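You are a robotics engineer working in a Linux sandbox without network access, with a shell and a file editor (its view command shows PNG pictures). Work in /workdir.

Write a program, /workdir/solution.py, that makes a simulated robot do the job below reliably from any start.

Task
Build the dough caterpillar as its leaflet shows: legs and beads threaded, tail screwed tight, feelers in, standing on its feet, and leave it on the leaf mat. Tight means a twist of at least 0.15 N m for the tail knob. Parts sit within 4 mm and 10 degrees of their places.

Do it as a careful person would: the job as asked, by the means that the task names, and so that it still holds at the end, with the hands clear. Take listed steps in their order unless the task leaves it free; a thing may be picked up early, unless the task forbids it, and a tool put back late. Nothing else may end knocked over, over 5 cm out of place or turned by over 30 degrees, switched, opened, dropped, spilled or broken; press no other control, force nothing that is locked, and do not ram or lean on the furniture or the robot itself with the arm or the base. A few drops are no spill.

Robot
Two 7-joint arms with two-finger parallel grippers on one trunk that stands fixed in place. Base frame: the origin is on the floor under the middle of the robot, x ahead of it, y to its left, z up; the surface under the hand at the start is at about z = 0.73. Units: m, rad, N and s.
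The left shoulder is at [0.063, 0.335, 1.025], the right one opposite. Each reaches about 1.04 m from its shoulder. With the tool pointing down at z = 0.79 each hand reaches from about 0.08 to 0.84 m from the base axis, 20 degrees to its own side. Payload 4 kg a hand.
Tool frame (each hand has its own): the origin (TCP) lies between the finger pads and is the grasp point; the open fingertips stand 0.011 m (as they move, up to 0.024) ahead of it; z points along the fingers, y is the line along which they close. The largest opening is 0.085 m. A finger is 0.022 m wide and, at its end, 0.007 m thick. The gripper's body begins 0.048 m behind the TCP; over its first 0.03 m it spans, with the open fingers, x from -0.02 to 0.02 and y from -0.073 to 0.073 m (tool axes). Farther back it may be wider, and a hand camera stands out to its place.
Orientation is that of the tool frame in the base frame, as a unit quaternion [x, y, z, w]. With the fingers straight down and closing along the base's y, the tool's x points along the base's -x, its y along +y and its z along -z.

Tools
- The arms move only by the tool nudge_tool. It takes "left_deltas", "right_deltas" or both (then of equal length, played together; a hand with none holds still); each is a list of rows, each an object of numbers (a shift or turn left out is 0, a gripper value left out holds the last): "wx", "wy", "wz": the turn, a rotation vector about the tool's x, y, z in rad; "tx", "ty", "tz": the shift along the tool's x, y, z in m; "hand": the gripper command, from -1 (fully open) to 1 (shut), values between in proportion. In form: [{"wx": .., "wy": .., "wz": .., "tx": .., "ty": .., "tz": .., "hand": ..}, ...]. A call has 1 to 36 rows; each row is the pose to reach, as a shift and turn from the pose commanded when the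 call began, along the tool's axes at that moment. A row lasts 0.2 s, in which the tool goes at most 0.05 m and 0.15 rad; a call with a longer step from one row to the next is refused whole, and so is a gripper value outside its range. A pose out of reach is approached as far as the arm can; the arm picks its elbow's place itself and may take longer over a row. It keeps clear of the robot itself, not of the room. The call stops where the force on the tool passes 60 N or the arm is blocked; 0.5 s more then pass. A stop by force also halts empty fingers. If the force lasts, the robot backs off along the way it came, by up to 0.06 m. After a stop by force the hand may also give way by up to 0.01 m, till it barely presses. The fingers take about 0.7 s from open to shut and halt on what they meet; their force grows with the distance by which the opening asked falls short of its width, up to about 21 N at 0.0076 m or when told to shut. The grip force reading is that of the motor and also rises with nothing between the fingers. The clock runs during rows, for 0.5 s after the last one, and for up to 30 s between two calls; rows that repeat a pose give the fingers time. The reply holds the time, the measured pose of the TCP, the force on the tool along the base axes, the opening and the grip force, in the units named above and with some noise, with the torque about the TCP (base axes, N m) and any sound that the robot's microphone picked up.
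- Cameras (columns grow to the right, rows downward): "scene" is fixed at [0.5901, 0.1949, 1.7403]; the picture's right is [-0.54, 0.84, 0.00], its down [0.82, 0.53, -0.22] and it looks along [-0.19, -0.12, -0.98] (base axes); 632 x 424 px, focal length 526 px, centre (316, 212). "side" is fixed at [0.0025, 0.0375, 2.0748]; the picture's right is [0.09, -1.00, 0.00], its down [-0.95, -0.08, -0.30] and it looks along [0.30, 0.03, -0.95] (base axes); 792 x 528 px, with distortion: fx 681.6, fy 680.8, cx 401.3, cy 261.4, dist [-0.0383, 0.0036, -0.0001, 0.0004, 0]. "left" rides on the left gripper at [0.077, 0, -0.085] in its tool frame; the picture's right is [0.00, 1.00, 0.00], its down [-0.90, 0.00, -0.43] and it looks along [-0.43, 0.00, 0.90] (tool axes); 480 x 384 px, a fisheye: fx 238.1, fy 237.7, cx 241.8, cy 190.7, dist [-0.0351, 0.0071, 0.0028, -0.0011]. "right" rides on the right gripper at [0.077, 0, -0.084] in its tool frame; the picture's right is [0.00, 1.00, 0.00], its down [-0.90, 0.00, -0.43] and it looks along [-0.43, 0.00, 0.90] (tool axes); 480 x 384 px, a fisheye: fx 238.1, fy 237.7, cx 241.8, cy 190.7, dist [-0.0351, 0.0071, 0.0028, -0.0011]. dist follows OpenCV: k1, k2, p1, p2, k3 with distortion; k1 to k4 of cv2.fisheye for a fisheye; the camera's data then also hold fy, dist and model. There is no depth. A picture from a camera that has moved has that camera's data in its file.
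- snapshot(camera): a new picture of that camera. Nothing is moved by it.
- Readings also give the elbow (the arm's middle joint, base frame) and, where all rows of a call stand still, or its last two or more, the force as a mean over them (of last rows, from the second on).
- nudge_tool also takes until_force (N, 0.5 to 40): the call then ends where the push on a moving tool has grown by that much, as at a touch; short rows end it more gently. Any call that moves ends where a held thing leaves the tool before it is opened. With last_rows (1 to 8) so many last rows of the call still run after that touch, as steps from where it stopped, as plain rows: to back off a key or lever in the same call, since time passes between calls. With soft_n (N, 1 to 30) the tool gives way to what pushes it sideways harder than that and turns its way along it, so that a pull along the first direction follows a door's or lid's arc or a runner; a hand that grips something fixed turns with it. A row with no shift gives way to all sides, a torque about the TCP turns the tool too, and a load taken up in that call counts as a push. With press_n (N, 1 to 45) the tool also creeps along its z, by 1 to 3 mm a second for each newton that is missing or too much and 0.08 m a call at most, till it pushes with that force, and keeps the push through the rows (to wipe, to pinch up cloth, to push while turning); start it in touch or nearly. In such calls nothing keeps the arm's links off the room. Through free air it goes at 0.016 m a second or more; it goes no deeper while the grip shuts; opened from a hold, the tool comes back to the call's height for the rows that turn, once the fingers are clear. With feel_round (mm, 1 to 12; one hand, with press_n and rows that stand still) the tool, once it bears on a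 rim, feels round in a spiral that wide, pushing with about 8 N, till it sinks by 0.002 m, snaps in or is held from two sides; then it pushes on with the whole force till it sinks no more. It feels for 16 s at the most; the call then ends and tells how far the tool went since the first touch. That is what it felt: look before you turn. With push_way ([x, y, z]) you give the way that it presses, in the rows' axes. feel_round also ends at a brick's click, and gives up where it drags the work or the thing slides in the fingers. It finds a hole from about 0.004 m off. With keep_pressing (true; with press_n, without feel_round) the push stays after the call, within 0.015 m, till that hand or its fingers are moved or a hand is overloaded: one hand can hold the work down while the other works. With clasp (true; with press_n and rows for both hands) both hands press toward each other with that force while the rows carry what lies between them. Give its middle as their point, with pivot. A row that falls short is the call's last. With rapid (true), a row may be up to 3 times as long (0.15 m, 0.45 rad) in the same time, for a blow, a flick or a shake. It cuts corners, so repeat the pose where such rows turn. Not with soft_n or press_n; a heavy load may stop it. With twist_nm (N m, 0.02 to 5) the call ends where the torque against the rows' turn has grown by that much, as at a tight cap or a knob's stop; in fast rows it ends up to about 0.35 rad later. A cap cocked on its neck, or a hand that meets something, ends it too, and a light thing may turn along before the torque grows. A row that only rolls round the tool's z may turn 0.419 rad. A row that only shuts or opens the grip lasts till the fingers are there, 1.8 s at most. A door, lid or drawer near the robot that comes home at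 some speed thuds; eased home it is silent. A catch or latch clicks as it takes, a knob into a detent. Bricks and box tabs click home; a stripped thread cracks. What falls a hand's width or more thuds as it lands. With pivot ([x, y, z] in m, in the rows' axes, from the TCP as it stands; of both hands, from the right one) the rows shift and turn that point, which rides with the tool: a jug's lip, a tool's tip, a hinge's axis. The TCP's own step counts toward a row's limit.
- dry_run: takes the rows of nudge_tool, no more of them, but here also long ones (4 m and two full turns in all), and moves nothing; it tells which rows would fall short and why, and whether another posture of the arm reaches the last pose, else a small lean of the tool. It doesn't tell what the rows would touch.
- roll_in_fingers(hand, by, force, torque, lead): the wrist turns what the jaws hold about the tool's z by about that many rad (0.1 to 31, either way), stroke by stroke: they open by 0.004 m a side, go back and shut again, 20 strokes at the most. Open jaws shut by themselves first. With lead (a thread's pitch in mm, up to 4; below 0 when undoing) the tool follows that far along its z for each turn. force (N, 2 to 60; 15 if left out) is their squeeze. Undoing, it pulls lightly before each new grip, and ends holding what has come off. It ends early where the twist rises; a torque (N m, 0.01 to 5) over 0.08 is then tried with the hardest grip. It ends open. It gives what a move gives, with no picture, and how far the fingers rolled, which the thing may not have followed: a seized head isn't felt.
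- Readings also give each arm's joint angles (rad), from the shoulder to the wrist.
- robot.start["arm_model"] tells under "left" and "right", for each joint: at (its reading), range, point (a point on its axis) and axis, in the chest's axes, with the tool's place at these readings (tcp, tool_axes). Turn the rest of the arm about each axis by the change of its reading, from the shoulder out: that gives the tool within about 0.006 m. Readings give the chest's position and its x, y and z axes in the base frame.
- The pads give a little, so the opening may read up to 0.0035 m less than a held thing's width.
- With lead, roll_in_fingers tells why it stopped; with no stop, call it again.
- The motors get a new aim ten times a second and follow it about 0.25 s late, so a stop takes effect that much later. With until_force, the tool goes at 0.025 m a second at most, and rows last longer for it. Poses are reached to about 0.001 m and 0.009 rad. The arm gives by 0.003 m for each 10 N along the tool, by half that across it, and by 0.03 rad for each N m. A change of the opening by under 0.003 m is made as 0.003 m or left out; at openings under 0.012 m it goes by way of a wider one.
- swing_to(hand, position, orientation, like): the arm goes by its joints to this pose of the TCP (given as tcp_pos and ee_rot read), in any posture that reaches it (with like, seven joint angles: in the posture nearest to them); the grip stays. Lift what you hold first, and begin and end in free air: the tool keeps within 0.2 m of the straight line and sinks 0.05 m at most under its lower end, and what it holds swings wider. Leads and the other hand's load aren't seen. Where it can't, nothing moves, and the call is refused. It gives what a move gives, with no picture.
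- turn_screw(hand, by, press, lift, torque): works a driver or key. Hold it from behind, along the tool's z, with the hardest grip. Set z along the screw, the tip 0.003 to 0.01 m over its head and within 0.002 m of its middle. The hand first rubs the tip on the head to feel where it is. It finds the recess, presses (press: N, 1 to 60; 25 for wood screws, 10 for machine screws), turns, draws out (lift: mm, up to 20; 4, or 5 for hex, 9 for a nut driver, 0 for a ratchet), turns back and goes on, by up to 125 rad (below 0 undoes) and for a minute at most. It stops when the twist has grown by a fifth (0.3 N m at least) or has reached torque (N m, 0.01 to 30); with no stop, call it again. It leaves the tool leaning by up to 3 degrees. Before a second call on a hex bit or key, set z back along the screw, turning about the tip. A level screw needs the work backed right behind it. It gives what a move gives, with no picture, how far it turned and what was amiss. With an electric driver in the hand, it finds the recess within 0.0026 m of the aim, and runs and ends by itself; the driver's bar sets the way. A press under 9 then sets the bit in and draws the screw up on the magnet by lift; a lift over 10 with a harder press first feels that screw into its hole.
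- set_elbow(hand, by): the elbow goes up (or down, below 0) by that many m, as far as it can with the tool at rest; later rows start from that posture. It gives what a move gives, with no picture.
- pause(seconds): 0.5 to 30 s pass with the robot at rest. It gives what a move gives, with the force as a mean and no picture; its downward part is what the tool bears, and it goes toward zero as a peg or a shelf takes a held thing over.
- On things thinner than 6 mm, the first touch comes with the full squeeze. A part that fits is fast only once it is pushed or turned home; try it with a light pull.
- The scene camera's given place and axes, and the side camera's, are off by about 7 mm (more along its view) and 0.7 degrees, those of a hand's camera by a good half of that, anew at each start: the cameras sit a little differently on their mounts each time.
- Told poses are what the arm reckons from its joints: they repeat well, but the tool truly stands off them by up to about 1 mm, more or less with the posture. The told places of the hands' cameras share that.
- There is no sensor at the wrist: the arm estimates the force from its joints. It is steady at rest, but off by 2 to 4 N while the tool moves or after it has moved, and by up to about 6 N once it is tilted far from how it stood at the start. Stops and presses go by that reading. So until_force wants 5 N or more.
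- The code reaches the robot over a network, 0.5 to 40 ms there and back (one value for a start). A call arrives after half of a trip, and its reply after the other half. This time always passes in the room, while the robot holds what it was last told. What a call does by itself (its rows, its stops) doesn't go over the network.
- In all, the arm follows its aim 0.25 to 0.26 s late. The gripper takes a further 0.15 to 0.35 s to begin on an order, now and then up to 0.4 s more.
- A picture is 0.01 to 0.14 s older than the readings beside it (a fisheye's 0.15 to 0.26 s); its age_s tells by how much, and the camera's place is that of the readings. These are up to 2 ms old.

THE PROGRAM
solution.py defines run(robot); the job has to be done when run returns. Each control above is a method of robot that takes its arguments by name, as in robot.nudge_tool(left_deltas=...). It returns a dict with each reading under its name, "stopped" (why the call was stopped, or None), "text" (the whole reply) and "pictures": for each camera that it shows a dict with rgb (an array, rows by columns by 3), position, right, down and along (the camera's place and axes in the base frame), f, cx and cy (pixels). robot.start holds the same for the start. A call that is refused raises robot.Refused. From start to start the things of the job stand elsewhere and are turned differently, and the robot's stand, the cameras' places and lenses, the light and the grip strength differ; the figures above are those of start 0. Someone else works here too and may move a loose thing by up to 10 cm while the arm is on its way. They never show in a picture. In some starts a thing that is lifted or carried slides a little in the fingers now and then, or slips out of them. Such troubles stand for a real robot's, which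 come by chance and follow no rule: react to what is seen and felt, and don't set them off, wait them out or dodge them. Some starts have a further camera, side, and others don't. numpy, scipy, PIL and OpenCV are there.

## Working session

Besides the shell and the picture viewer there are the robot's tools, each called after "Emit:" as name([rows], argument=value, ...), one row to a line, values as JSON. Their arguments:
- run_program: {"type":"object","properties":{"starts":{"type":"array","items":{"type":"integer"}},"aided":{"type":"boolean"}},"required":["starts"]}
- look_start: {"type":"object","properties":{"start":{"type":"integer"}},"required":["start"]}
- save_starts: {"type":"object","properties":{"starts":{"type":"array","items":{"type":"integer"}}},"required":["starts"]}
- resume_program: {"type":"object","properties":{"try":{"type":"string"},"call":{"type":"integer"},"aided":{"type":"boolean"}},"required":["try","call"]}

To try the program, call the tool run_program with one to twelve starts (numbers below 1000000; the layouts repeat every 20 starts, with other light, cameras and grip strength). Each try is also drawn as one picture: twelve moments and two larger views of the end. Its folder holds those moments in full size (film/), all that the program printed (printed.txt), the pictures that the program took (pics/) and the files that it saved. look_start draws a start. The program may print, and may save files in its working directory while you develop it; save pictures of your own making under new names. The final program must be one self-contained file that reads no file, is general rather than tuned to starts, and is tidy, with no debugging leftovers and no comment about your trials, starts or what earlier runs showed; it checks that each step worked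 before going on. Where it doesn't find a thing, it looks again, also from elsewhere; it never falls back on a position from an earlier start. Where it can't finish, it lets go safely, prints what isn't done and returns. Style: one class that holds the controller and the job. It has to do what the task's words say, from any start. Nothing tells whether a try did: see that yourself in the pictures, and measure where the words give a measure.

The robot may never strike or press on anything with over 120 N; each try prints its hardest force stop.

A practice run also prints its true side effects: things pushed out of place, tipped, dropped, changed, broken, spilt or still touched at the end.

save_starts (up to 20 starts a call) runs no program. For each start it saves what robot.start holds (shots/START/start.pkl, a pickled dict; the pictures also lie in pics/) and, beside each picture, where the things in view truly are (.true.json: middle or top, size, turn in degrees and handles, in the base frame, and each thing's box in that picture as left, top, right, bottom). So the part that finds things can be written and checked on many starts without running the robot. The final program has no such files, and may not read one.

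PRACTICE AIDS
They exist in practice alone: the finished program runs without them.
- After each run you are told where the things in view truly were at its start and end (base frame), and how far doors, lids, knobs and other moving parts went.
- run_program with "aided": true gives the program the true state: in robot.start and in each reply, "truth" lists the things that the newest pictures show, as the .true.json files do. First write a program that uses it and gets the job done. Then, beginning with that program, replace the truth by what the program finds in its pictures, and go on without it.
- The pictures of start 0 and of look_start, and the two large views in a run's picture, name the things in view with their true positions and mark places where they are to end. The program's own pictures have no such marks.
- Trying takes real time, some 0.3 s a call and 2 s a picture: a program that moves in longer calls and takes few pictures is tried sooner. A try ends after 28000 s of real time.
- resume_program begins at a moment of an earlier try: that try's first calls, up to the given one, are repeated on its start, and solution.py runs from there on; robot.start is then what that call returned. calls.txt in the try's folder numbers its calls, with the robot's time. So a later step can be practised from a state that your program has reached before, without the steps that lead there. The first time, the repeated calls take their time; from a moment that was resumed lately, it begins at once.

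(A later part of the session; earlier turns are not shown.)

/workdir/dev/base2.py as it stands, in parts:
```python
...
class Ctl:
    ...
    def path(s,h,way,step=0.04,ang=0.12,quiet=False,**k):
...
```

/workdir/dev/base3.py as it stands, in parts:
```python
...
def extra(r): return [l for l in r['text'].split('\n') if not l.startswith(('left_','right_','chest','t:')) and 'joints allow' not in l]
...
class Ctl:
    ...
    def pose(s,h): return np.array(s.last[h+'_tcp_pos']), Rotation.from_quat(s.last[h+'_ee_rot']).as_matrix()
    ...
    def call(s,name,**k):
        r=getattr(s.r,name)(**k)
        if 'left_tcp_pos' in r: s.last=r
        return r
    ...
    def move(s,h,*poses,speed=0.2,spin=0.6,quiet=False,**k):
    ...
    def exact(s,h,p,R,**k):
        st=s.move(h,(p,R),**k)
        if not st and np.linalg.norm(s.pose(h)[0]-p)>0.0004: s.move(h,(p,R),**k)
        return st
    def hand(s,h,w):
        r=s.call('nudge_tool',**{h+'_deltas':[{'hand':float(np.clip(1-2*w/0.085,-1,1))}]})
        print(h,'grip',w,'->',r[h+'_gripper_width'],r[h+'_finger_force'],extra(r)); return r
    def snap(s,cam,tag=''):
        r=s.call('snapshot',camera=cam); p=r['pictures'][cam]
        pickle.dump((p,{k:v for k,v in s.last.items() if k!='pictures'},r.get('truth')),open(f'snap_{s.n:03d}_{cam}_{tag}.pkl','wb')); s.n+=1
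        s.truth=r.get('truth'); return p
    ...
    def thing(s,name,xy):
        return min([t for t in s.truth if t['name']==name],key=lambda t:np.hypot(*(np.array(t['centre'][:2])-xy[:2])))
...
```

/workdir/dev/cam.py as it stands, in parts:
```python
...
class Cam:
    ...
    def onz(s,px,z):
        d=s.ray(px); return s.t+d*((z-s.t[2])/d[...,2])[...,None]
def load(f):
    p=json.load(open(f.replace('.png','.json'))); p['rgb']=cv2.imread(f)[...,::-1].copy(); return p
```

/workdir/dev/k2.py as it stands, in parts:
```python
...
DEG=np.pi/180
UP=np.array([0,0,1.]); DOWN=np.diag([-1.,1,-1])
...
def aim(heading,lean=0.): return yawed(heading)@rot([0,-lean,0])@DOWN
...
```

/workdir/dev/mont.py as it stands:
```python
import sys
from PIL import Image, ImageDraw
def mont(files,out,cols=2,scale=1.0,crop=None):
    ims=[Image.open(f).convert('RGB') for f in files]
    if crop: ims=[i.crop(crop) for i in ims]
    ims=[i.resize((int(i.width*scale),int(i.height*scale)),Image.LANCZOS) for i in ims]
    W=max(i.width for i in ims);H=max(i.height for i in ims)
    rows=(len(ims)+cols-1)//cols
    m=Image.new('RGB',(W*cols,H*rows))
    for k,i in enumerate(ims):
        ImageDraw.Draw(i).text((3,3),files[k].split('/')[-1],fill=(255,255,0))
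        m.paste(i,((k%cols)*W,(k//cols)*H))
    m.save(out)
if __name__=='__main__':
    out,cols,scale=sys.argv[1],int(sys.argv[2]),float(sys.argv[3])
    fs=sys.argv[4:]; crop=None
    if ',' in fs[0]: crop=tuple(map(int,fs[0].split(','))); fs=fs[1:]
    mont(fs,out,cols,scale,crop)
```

View /workdir/v/a.png

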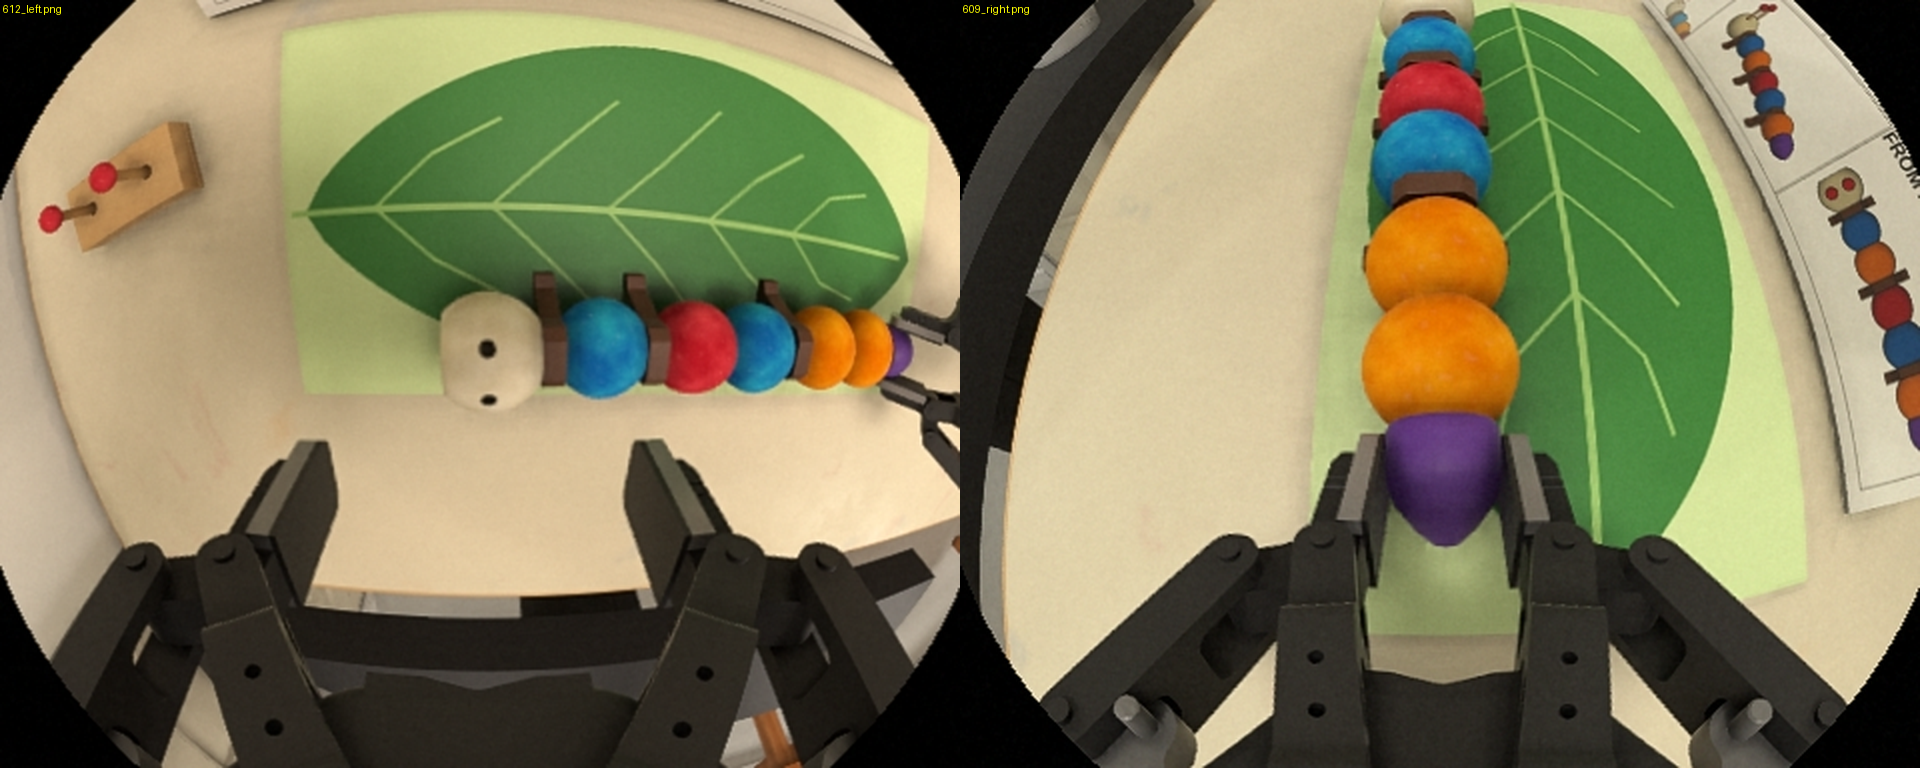

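```bash
cd /workdir && cat > v/t.py <<'E'
import sys; sys.path.insert(0,'dev')
from cam import *
p,rd,tr=pickle.load(open('runs/017_start0/snap_010_left_top.pkl','rb'))
for t in tr: print(t)
c=Cam(p)
for px in [(243.8,174.3),(244.3,200)]:
    print(c.onz(px,0.790))
print(rd)
im=cv2.resize(p['rgb'][130:220,200:290],None,fx=10,fy=10,interpolation=cv2.INTER_CUBIC)
cv2.imwrite('v/a.png',im[...,::-1])
E
python3 v/t.py
```

```text
{'name': 'leaf mat', 'top': [0.535, 0.04, 0.732], 'size': [0.4, 0.2], 'yaw': -90.0}
{'name': 'caterpillar head', 'centre': [0.477, 0.024, 0.766], 'size': [0.054, 0.054, 0.265], 'yaw': -6.0, 'tilt': 90, 'foot_top_z': [0.738, 0.793]}
{'name': 'leg piece', 'centre': [0.474, 0.11, 0.756], 'size': [0.048, 0.058, 0.01], 'yaw': -116.0, 'tilt': 90, 'foot_top_z': [0.732, 0.78]}
{'name': 'dough bead', 'centre': [0.475, 0.087, 0.764], 'size': [0.044, 0.044, 0.036], 'yaw': 2.0, 'tilt': 90, 'foot_top_z': [0.737, 0.792]}
{'name': 'dough bead', 'centre': [0.479, -0.041, 0.764], 'size': [0.044, 0.044, 0.036], 'yaw': 2.0, 'tilt': 90, 'foot_top_z': [0.739, 0.79]}
{'name': 'leg piece', 'centre': [0.475, 0.064, 0.756], 'size': [0.048, 0.058, 0.01], 'yaw': -61.0, 'tilt': 90, 'foot_top_z': [0.732, 0.78]}
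{'name': 'dough bead', 'centre': [0.476, 0.041, 0.764], 'size': [0.044, 0.044, 0.036], 'yaw': 2.0, 'tilt': 90, 'foot_top_z': [0.742, 0.787]}
{'name': 'dough bead', 'centre': [0.478, 0.005, 0.764], 'size': [0.044, 0.044, 0.036], 'yaw': 2.0, 'tilt': 90, 'foot_top_z': [0.735, 0.794]}
{'name': 'leg piece', 'centre': [0.478, -0.018, 0.756], 'size': [0.048, 0.058, 0.01], 'yaw': -88.0, 'tilt': 90, 'foot_top_z': [0.732, 0.78]}
{'name': 'dough bead', 'centre': [0.48, -0.077, 0.764], 'size': [0.044, 0.044, 0.036], 'yaw': 2.0, 'tilt': 90, 'foot_top_z': [0.74, 0.789]}
{'name': 'feeler', 'centre': [0.559, 0.361, 0.765], 'size': [0.015, 0.015, 0.059], 'yaw': 104.0, 'tilt': 0, 'foot_top_z': [0.735, 0.794]}
{'name': 'feeler', 'centre': [0.571, 0.314, 0.765], 'size': [0.015, 0.015, 0.059], 'yaw': 104.0, 'tilt': 0, 'foot_top_z': [0.735, 0.794]}
{'name': 'tail knob', 'centre': [0.481, -0.111, 0.766], 'size': [0.032, 0.032, 0.034], 'yaw': 2.0, 'tilt': 90, 'foot_top_z': [0.747, 0.784]}
{'name': 'feeler block', 'centre': [0.565, 0.338, 0.741], 'size': [0.09, 0.04, 0.022], 'yaw': -76.0, 'tilt': 0, 'foot_top_z': [0.73, 0.752]}
{'name': 'heart', 'centre': [0.467, -0.383, 0.739], 'size': [0.05, 0.041, 0.018], 'yaw': -80.0, 'tilt': 0, 'foot_top_z': [0.73, 0.748]}
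{'name': 'dough caterpillar leaflet', 'centre': [0.756, 0.077, 0.863], 'size': [0.42, 0.193, 0.265], 'yaw': -89.0, 'tilt': 0, 'foot_top_z': [0.73, 0.995]}
[0.48962459 0.13870119 0.79      ]
[0.46679779 0.13804754 0.79      ]
{'stopped': None, 'text': 't: 677.4\nleft_tcp_pos: [0.4806, 0.1405, 0.8796]\nleft_ee_rot: [1.0, 0.004, -0.001, 0.001]\nleft_contact_force: [-0.5, 0.5, 0.7]\nleft_mean force: [-0.52, 0.48, 0.51]\nleft_wrist_torque: [-0.16, -0.14, 0.07]\nleft_gripper_width: 0.0756\nleft_finger_force: 0.1\nleft_joint angles: [0.394, 0.541, -0.035, 1.707, 0.021, 0.895, -0.445]\nleft_elbow: [0.2622, 0.252, 1.3862]\nright_tcp_pos: [0.4803, -0.1198, 0.7786]\nright_ee_rot: [0.654, 0.653, 0.271, -0.269]\nright_contact_force: [2.0, -5.3, -1.4]\nright_mean force: [2.04, -5.43, -1.19]\nright_wrist_torque: [0.33, 0.13, 0.32]\nright_gripper_width: 0.0317\nright_finger_force: 20.8\nright_joint angles: [-0.693, 1.311, -1.145, 1.93, 0.745, 0.447, 0.965]\nright_elbow: [0.3658, -0.5961, 1.1381]\nchest position: [-0.0001, -0.0, 1.0247]\nchest axes: [[1.0, 0.0, 0.0], [0.0, 1.0, 0.0], [0.0, 0.0, 1.0]]', 't': 677.4, 'left_tcp_pos': [0.4806, 0.1405, 0.8796], 'left_ee_rot': [1.0, 0.004, -0.001, 0.001], 'left_contact_force': [-0.5, 0.5, 0.7], 'left_mean force': [-0.52, 0.48, 0.51], 'left_wrist_torque': [-0.16, -0.14, 0.07], 'left_gripper_width': 0.0756, 'left_finger_force': 0.1, 'left_joint angles': [0.394, 0.541, -0.035, 1.707, 0.021, 0.895, -0.445], 'left_elbow': [0.2622, 0.252, 1.3862], 'right_tcp_pos': [0.4803, -0.1198, 0.7786], 'right_ee_rot': [0.654, 0.653, 0.271, -0.269], 'right_contact_force': [2.0, -5.3, -1.4], 'right_mean force': [2.04, -5.43, -1.19], 'right_wrist_torque': [0.33, 0.13, 0.32], 'right_gripper_width': 0.0317, 'right_finger_force': 20.8, 'right_joint angles': [-0.693, 1.311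, -1.145, 1.93, 0.745, 0.447, 0.965], 'right_elbow': [0.3658, -0.5961, 1.1381], 'chest position': [-0.0001, -0.0, 1.0247], 'chest axes': [[1.0, 0.0, 0.0], [0.0, 1.0, 0.0], [0.0, 0.0, 1.0]], 'truth': [{'name': 'leaf mat', 'top': [0.535, 0.04, 0.732], 'size': [0.4, 0.2], 'yaw': -90.0}, {'name': 'caterpillar head', 'centre': [0.477, 0.024, 0.766], 'size': [0.054, 0.054, 0.265], 'yaw': -6.0, 'tilt': 90, 'foot_top_z': [0.738, 0.793]}, {'name': 'leg piece', 'centre': [0.474, 0.11, 0.756], 'size': [0.048, 0.058, 0.01], 'yaw': -115.0, 'tilt': 90, 'foot_top_z': [0.732, 0.78]}, {'name': 'dough bead', 'centre': [0.475, 0.087, 0.764], 'size': [0.044, 0.044, 0.036], 'yaw': 2.0, 'tilt': 90, 'foot_top_z': [0.737, 0.792]}, {'name': 'dough bead', 'centre': [0.479, -0.041, 0.764], 'size': [0.044, 0.044, 0.036], 'yaw': 2.0, 'tilt': 90, 'foot_top_z': [0.739, 0.79]}, {'name': 'leg piece', 'centre': [0.475, 0.064, 0.756], 'size': [0.048, 0.058, 0.01], 'yaw': -61.0, 'tilt': 90, 'foot_top_z': [0.732, 0.78]}, {'name': 'dough bead', 'centre': [0.476, 0.041, 0.764], 'size': [0.044, 0.044, 0.036], 'yaw': 2.0, 'tilt': 90, 'foot_top_z': [0.742, 0.787]}, {'name': 'dough bead', 'centre': [0.478, 0.005, 0.764], 'size': [0.044, 0.044, 0.036], 'yaw': 2.0, 'tilt': 90, 'foot_top_z': [0.735, 0.794]}, {'name': 'leg piece', 'centre': [0.478, -0.018, 0.756], 'size': [0.048, 0.058, 0.01], 'yaw': -88.0, 'tilt': 90, 'foot_top_z': [0.732, 0.78]}, {'name': 'dough bead', 'centre': [0.48, -0.077, 0.764], 'size': [0.044, 0.044, 0.036], 'yaw': 2.0, 'tilt': 90, 'foot_top_z': [0.74, 0.789]}, {'name': 'feeler', 'centre': [0.559, 0.361, 0.765], 'size': [0.015, 0.015, 0.059], 'yaw': 104.0, 'tilt': 0, 'foot_top_z': [0.735, 0.794]}, {'name': 'feeler', 'centre': [0.571, 0.314, 0.765], 'size': [0.015, 0.015, 0.059], 'yaw': 104.0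, 'tilt': 0, 'foot_top_z': [0.735, 0.794]}, {'name': 'tail knob', 'centre': [0.481, -0.111, 0.766], 'size': [0.032, 0.032, 0.034], 'yaw': 2.0, 'tilt': 90, 'foot_top_z': [0.747, 0.784]}, {'name': 'feeler block', 'centre': [0.565, 0.338, 0.741], 'size': [0.09, 0.04, 0.022], 'yaw': -76.0, 'tilt': 0, 'foot_top_z': [0.73, 0.752]}, {'name': 'heart', 'centre': [0.467, -0.383, 0.739], 'size': [0.05, 0.041, 0.018], 'yaw': -80.0, 'tilt': 0, 'foot_top_z': [0.73, 0.748]}, {'name': 'dough caterpillar leaflet', 'centre': [0.756, 0.077, 0.863], 'size': [0.42, 0.193, 0.265], 'yaw': -89.0, 'tilt': 0, 'foot_top_z': [0.73, 0.995]}]}
```

View /workdir/v/a.png

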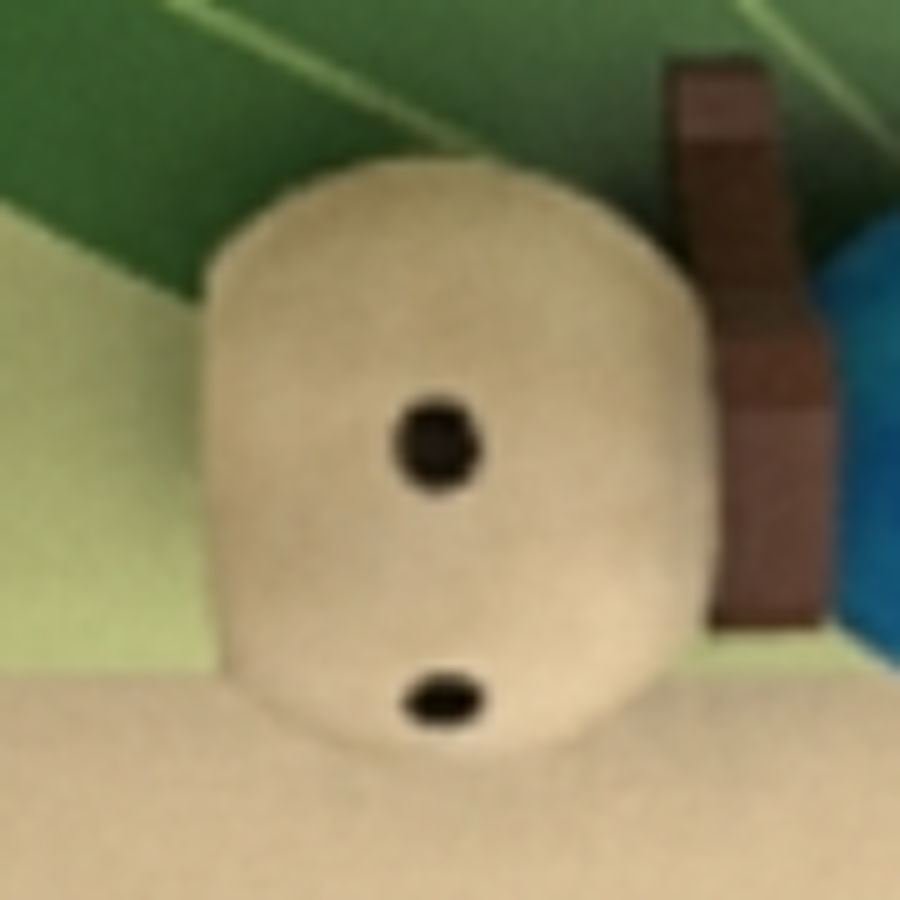

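```bash
cd /workdir && cat > dev/ex15.py <<'E'
def run(robot):
    c=Ctl(robot); A=lambda h,l=0:aim(h*DEG,l*DEG)
    h='left'
    def rep(tag):
        r=c.call('pause',seconds=0.5); c.snap(h,tag.split()[0])
        f=c.thing('feeler',c.pose(h)[0]); t=c.thing('caterpillar head',np.array([.5,0])); 
        print(tag,r['left_tcp_pos'],'F',r['left_mean force'],'R',r['right_mean force'],r['left_gripper_width'],'feeler',f['centre'],f['tilt'],f['foot_top_z'],'head',t['centre'],t['foot_top_z'],extra(r))
    for k,(xy,hole) in enumerate([((0.571,0.314),(0.462,0.1355)),((0.559,0.361),(0.485,0.1362))]):
        c.hand(h,0.035)
        R=A(-180+14+90) if k==0 else A(-180+14+90)
        c.move(h,([*xy,0.88],R)); rep('hover')
        c.move(h,([*xy,0.83],R)); rep('pre')
        c.exact(h,np.array([*xy,0.80]),R,speed=0.05); c.hand(h,0); rep('grip')
        c.move(h,([*xy,0.83],R),speed=0.03); rep('lift')
        c.move(h,([*xy,0.88],R),([*hole,0.88],A(-180))); rep('over')
        c.exact(h,np.array([*hole,0.862]),A(-180),speed=0.05); rep('near')
        offs=[(0,0)] if k==0 else [(0,0.003),(0,0.002),(0,0.001),(0,0)]
        for o in offs:
            p=np.array([hole[0]+o[0],hole[1]+o[1],0.860])
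            c.exact(h,p,A(-180),speed=0.03)
            st=c.move(h,(p-0.012*UP,None),speed=0.01,until_force=5); rep(f'probe {o}')
            if not st: break
        for i in range(8):
            p=c.pose(h)[0]
            st=c.move(h,(p-0.003*UP,None),speed=0.01,until_force=12); rep(f'push {i}')
            if abs(c.last['left_mean force'][2])>15: break
        c.hand(h,0.035); p=c.pose(h)[0]; c.move(h,(p+0.05*UP,None),speed=0.05); rep('after')
    c.snap('scene')
E
cat dev/k2.py dev/st0.py dev/base3.py dev/ex15.py > solution.py
```

```text
(no output)
```

Emit:
resume_program(try="017_start0", call=554, aided=true)

```text
start 0: the program crashed; ended at 770 s after 108 calls; force stops 0; side effects: grub tail is still touched; picture: runs/018_start0/film.png
truly, at the start (base frame, m): leaf mat top [0.535, 0.04, 0.732], turned -90.0 degrees; caterpillar head middle [0.524, -0.005, 0.864], turned -6.0 degrees; leg piece middle [0.357, 0.102, 0.735], turned -11.0 degrees; dough bead middle [0.356, -0.029, 0.748], turned 95.0 degrees; dough bead middle [0.44, 0.284, 0.748], turned 97.0 degrees; leg piece middle [0.337, -0.226, 0.735], turned -5.0 degrees; dough bead middle [0.379, -0.119, 0.748], turned 86.0 degrees; dough bead middle [0.315, 0.179, 0.748], turned 64.0 degrees; leg piece middle [0.366, 0.314, 0.735], turned -172.0 degrees; dough bead middle [0.504, -0.218, 0.748], turned 91.0 degrees; feeler middle [0.559, 0.361, 0.765], turned 104.0 degrees; feeler middle [0.571, 0.314, 0.765], turned 104.0 degrees; tail knob middle [0.619, -0.203, 0.747], turned -69.0 degrees; feeler block middle [0.565, 0.338, 0.741], turned -76.0 degrees; door lever middle [0.088, 0.522, 1.021], turned to -0.0 degrees (shut 0.0, open 40.0); dough caterpillar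 leaflet middle [0.756, 0.077, 0.863], turned -89.0 degrees
truly, at the end (base frame, m): leaf mat top [0.535, 0.04, 0.732], turned -90.0 degrees; caterpillar head middle [0.477, 0.024, 0.766], turned -178.0 degrees; leg piece middle [0.474, 0.11, 0.756], turned 97.0 degrees; dough bead middle [0.475, 0.087, 0.764], turned 2.0 degrees; dough bead middle [0.479, -0.04, 0.764], turned 2.0 degrees; leg piece middle [0.476, 0.064, 0.756], turned -99.0 degrees; dough bead middle [0.476, 0.041, 0.764], turned 2.0 degrees; dough bead middle [0.478, 0.005, 0.764], turned 2.0 degrees; leg piece middle [0.478, -0.018, 0.756], turned -109.0 degrees; dough bead middle [0.48, -0.076, 0.764], turned 2.0 degrees; feeler middle [0.49, 0.139, 0.802], turned 0.0 degrees; feeler middle [0.344, 0.033, 0.736], turned -81.0 degrees; tail knob middle [0.481, -0.111, 0.766], turned 2.0 degrees; feeler block middle [0.565, 0.338, 0.741], turned -76.0 degrees; heart middle [0.467, -0.383, 0.739], turned -80.0 degrees; dough caterpillar leaflet middle [0.756, 0.077, 0.863], turned -89.0 degrees
truly, parts that move: door lever turns from 0 (shut) to 40 (open) degrees: -0 at the start, -0 to -0 on the way, -0 at the end
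 0.8361] err [ 0.2 -0.2  2.6] [-0.   -0.    0.11] strain [0.0] dq [ 0.   -0.   -0.   -0.   -0.    0.01 -0.  ] F [-1.0, 1.3, 4.1] []
push 3 [0.4846, 0.1391, 0.8386] F [-0.91, 1.31, 4.18] R [2.15, -3.66, -0.4] 0.014 feeler [0.485, 0.139, 0.802] 0 [0.773, 0.832] head [0.477, 0.025, 0.765] [0.738, 0.793] []
left to [0.4846 0.1391 0.8356] err [ 1.2 -0.1  2.4] [ 0.   -0.23 -0.  ] strain [0.0] dq [-0. -0.  0. -0.  0.  0.  0.] F [-0.2, 1.3, 9.0] []
push 4 [0.4858, 0.139, 0.838] F [-0.2, 1.32, 8.63] R [2.23, -3.91, 0.1] 0.014 feeler [0.486, 0.139, 0.802] 1 [0.772, 0.832] head [0.477, 0.024, 0.765] [0.737, 0.794] []
left to [0.4858 0.139  0.835 ] err [ 1.3 -0.3  2.2] [-0.11 -0.23 -0.  ] strain [0.0] dq [-0. -0.  0. -0. -0.  0.  0.] F [-0.4, 1.8, 12.8] []
push 5 [0.4872, 0.1386, 0.8371] F [-0.29, 1.88, 12.81] R [2.3, -3.97, 0.39] 0.014 feeler [0.487, 0.139, 0.802] 2 [0.771, 0.832] head [0.477, 0.024, 0.765] [0.736, 0.794] []
left to [0.4872 0.1386 0.8341] err [ 0.7 -0.8  2.1] [-0.11 -0.11 -0.  ] strain [0.0] dq [-0. -0.  0. -0. -0.  0.  0.] F [0.8, 1.4, 14.3] []
push 6 [0.4881, 0.1379, 0.8361] F [0.92, 1.45, 14.25] R [2.32, -3.87, 0.71] 0.014 feeler [0.487, 0.138, 0.801] 4 [0.771, 0.831] head [0.477, 0.024, 0.765] [0.736, 0.795] []
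left to [0.4881 0.1379 0.8331] err [ 0.1 -0.2 -0.2] [0.11 0.   0.  ] strain [0.0] dq [ 0.  0.  0. -0.  0. -0. -0.] F [1.2, 0.9, 14.6] []
push 7 [0.4881, 0.1377, 0.8327] F [1.25, 0.86, 14.48] R [2.27, -3.82, 0.9] 0.014 feeler [0.487, 0.138, 0.801] 4 [0.771, 0.831] head [0.477, 0.024, 0.766] [0.735, 0.796] []
left grip 0.035 -> 0.0356 0.0 []
SHORT [] [0.405, 0.559, -0.021, 1.695, 0.014, 0.892, -0.435]
Traceback (most recent call last):
  File "solution.py", line 135, in run
    c.hand(h,0.035); p=c.pose(h)[0]; c.move(h,(p+0.05*UP,None),speed=0.05); rep('after')
                                     ~~~~~~^^^^^^^^^^^^^^^^^^^^^^^^^^^^^^^
  File "solution.py", line 86, in move
    if 'press_n' not in k and 'soft_n' not in k and np.linalg.norm(s.pose(h)[0]-c[-1][0])>0.008: print('SHORT',extra(r),r[h+'_joint angles']); raise RuntimeError('short')
                                                                                                                                               ^^^^^^^^^^^^^^^^^^^^^^^^^^^
RuntimeError: short
```

```bash
cd /workdir; grep -v '^left to' runs/018_start0/printed.txt | cut -c1-230 | head -70; ls runs/018_start0/pics | grep png | tr '\n' ' '
```

```text
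left grip 0.035 -> 0.0353 0.1 []
hover [0.571, 0.3143, 0.8815] F [-1.07, -0.9, 0.61] R [1.98, -5.15, -1.11] 0.0356 feeler [0.571, 0.314, 0.765] 0 [0.735, 0.794] head [0.477, 0.024, 0.766] [0.738, 0.793] []
pre [0.5713, 0.3138, 0.8297] F [0.5, 1.04, 0.73] R [1.98, -4.95, -1.09] 0.0356 feeler [0.571, 0.314, 0.765] 0 [0.735, 0.794] head [0.477, 0.024, 0.766] [0.738, 0.793] []
left grip 0 -> 0.014 20.1 []
grip [0.5715, 0.3135, 0.8004] F [-0.11, -0.63, 0.62] R [2.05, -4.94, -1.01] 0.014 feeler [0.571, 0.314, 0.765] 0 [0.735, 0.794] head [0.477, 0.024, 0.766] [0.738, 0.793] []
lift [0.5713, 0.3144, 0.8296] F [0.37, -1.49, -1.12] R [2.01, -4.88, -1.05] 0.014 feeler [0.571, 0.315, 0.794] 1 [0.764, 0.824] head [0.477, 0.024, 0.766] [0.738, 0.793] []
over [0.4614, 0.1358, 0.8798] F [-1.36, -0.12, 0.4] R [2.05, -4.94, -0.95] 0.0144 feeler [0.462, 0.133, 0.845] 7 [0.815, 0.875] head [0.477, 0.024, 0.766] [0.738, 0.793] []
near [0.4624, 0.1348, 0.8625] F [-1.26, 0.01, 0.22] R [2.07, -4.91, -0.93] 0.014 feeler [0.463, 0.132, 0.828] 7 [0.797, 0.858] head [0.477, 0.024, 0.766] [0.738, 0.793] []
STOP [0.4622 0.1355 0.8536] [0.3, 0.5, 0.6] ["stopped in row 5 (left hand): the force on the tool changed by as much as was asked; the commanded pose now lies on the row's line, as far along as the tool got"]
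probe (0, 0) [0.4622, 0.1355, 0.8537] F [0.29, 0.41, 0.64] R [2.08, -4.95, -0.75] 0.014 feeler [0.463, 0.133, 0.819] 7 [0.788, 0.849] head [0.477, 0.024, 0.766] [0.738, 0.793] []
push 0 [0.4628, 0.1358, 0.8529] F [-0.03, 1.33, 5.37] R [2.12, -4.76, -0.61] 0.0144 feeler [0.463, 0.133, 0.818] 9 [0.788, 0.849] head [0.477, 0.024, 0.765] [0.738, 0.793] []
push 1 [0.4616, 0.1356, 0.8473] F [0.42, 1.38, -0.07] R [2.29, -4.96, -0.8] 0.014 feeler [0.461, 0.13, 0.814] 16 [0.783, 0.845] head [0.477, 0.024, 0.766] [0.738, 0.793] []
push 2 [0.4615, 0.1357, 0.8449] F [-0.1, 0.75, 0.65] R [2.32, -4.36, -0.92] 0.014 feeler [0.461, 0.129, 0.812] 17 [0.781, 0.843] head [0.477, 0.024, 0.765] [0.738, 0.793] []
push 3 [0.4615, 0.135, 0.8423] F [0.25, -0.99, 1.78] R [2.33, -3.09, -0.83] 0.014 feeler [0.461, 0.128, 0.81] 19 [0.779, 0.841] head [0.477, 0.025, 0.765] [0.737, 0.793] []
push 4 [0.4619, 0.135, 0.8401] F [-0.3, -2.69, 3.86] R [2.13, -2.47, -0.34] 0.014 feeler [0.46, 0.128, 0.808] 20 [0.776, 0.839] head [0.477, 0.025, 0.765] [0.737, 0.793] []
push 5 [0.4613, 0.1351, 0.8367] F [-0.64, -2.69, 3.95] R [2.15, -1.93, -0.03] 0.014 feeler [0.459, 0.128, 0.804] 21 [0.773, 0.836] head [0.477, 0.025, 0.765] [0.736, 0.794] []
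push 6 [0.4618, 0.1353, 0.8331] F [-0.46, -2.6, 1.69] R [2.43, -2.6, -0.28] 0.014 feeler [0.458, 0.128, 0.801] 22 [0.769, 0.832] head [0.478, 0.025, 0.765] [0.737, 0.794] []
push 7 [0.4617, 0.1353, 0.8297] F [-0.3, -2.09, -0.12] R [2.68, -2.86, -0.45] 0.014 feeler [0.458, 0.128, 0.798] 23 [0.766, 0.829] head [0.478, 0.025, 0.765] [0.737, 0.793] []
left grip 0.035 -> 0.0356 0.0 []
after [0.4619, 0.1356, 0.8796] F [-0.75, -0.54, -1.66] R [2.73, -4.69, -0.85] 0.0356 feeler [0.344, 0.033, 0.736] 85 [0.723, 0.748] head [0.478, 0.024, 0.766] [0.738, 0.793] []
left grip 0.035 -> 0.0356 0.1 []
hover [0.5594, 0.3607, 0.8802] F [0.81, 0.23, 0.17] R [2.47, -4.69, -0.98] 0.0356 feeler [0.559, 0.361, 0.765] 0 [0.735, 0.794] head [0.478, 0.024, 0.766] [0.738, 0.793] []
pre [0.5588, 0.3614, 0.8306] F [-0.52, 1.41, 0.15] R [2.42, -4.69, -1.03] 0.0356 feeler [0.559, 0.361, 0.765] 0 [0.735, 0.794] head [0.478, 0.024, 0.766] [0.738, 0.793] []
left grip 0 -> 0.014 20.4 []
grip [0.5592, 0.3607, 0.8008] F [-0.12, -0.94, -0.71] R [2.37, -4.63, -0.98] 0.014 feeler [0.559, 0.361, 0.765] 0 [0.735, 0.795] head [0.477, 0.024, 0.766] [0.738, 0.793] []
lift [0.5593, 0.3615, 0.8297] F [-1.21, -0.65, -1.45] R [2.31, -4.64, -1.05] 0.014 feeler [0.559, 0.362, 0.794] 0 [0.764, 0.823] head [0.477, 0.024, 0.766] [0.738, 0.793] []
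over [0.4853, 0.1358, 0.8802] F [1.06, -0.84, 0.4] R [2.23, -4.7, -1.15] 0.014 feeler [0.485, 0.136, 0.844] 0 [0.814, 0.874] head [0.477, 0.024, 0.766] [0.738, 0.793] []
near [0.4851, 0.1359, 0.8625] F [0.07, 0.49, 0.6] R [2.2, -4.66, -1.08] 0.014 feeler [0.485, 0.136, 0.826] 0 [0.797, 0.856] head [0.477, 0.024, 0.766] [0.738, 0.793] []
probe (0, 0.003) [0.4845, 0.1389, 0.8479] F [-0.53, 1.05, 0.46] R [2.16, -4.63, -1.08] 0.014 feeler [0.484, 0.139, 0.812] 0 [0.782, 0.842] head [0.477, 0.024, 0.766] [0.738, 0.793] []
push 0 [0.4845, 0.1388, 0.8448] F [-0.55, 2.04, 0.16] R [2.15, -4.68, -1.09] 0.014 feeler [0.485, 0.139, 0.809] 0 [0.779, 0.839] head [0.477, 0.024, 0.766] [0.738, 0.793] []
push 1 [0.4847, 0.1388, 0.8422] F [-1.37, 1.64, 0.61] R [2.12, -4.74, -1.1] 0.014 feeler [0.485, 0.139, 0.806] 0 [0.776, 0.836] head [0.477, 0.024, 0.766] [0.738, 0.793] []
push 2 [0.4844, 0.1393, 0.8391] F [-0.49, 0.33, 0.59] R [2.21, -4.04, -0.86] 0.014 feeler [0.484, 0.139, 0.803] 0 [0.773, 0.833] head [0.477, 0.025, 0.766] [0.738, 0.793] []
push 3 [0.4846, 0.1391, 0.8386] F [-0.91, 1.31, 4.18] R [2.15, -3.66, -0.4] 0.014 feeler [0.485, 0.139, 0.802] 0 [0.773, 0.832] head [0.477, 0.025, 0.765] [0.738, 0.793] []
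push 4 [0.4858, 0.139, 0.838] F [-0.2, 1.32, 8.63] R [2.23, -3.91, 0.1] 0.014 feeler [0.486, 0.139, 0.802] 1 [0.772, 0.832] head [0.477, 0.024, 0.765] [0.737, 0.794] []
push 5 [0.4872, 0.1386, 0.8371] F [-0.29, 1.88, 12.81] R [2.3, -3.97, 0.39] 0.014 feeler [0.487, 0.139, 0.802] 2 [0.771, 0.832] head [0.477, 0.024, 0.765] [0.736, 0.794] []
push 6 [0.4881, 0.1379, 0.8361] F [0.92, 1.45, 14.25] R [2.32, -3.87, 0.71] 0.014 feeler [0.487, 0.138, 0.801] 4 [0.771, 0.831] head [0.477, 0.024, 0.765] [0.736, 0.795] []
push 7 [0.4881, 0.1377, 0.8327] F [1.25, 0.86, 14.48] R [2.27, -3.82, 0.9] 0.014 feeler [0.487, 0.138, 0.801] 4 [0.771, 0.831] head [0.477, 0.024, 0.766] [0.735, 0.796] []
left grip 0.035 -> 0.0356 0.0 []
SHORT [] [0.405, 0.559, -0.021, 1.695, 0.014, 0.892, -0.435]
Traceback (most recent call last):
  File "solution.py", line 135, in run
    c.hand(h,0.035); p=c.pose(h)[0]; c.move(h,(p+0.05*UP,None),speed=0.05); rep('after')
                                     ~~~~~~^^^^^^^^^^^^^^^^^^^^^^^^^^^^^^^
  File "solution.py", line 86, in move
    if 'press_n' not in k and 'soft_n' not in k and np.linalg.norm(s.pose(h)[0]-c[-1][0])>0.008: print('SHORT',extra(r),r[h+'_joint angles']); raise RuntimeError('short')
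                                                                                                                                               ^^^^^^^^^^^^^^^^^^^^^^^^^^^
RuntimeError: short
615_side.png 620_left.png 623_left.png 628_left.png 631_left.png 634_left.png 638_left.png 643_left.png 646_left.png 649_left.png 652_left.png 655_left.png 658_left.png 661_left.png 664_left.png 668_left.png 672_left.png 676_left.png 679_left.png 684_left.png 687_left.png 690_left.png 694_left.png 699_left.png 702_left.png 705_left.png 708_left.png 712_left.png 715_left.png 718_left.png 721_left.png 724_left.png 
```

```bash
cd /workdir && P=runs/018_start0/pics; python3 dev/mont.py v/a.png 4 2.0 120,90,360,300 $P/620_left.png $P/623_left.png $P/628_left.png $P/631_left.png $P/634_left.png $P/638_left.png $P/643_left.png $P/672_left.png $P/690_left.png $P/694_left.png $P/699_left.png $P/712_left.png
```

```text
(no output)
```

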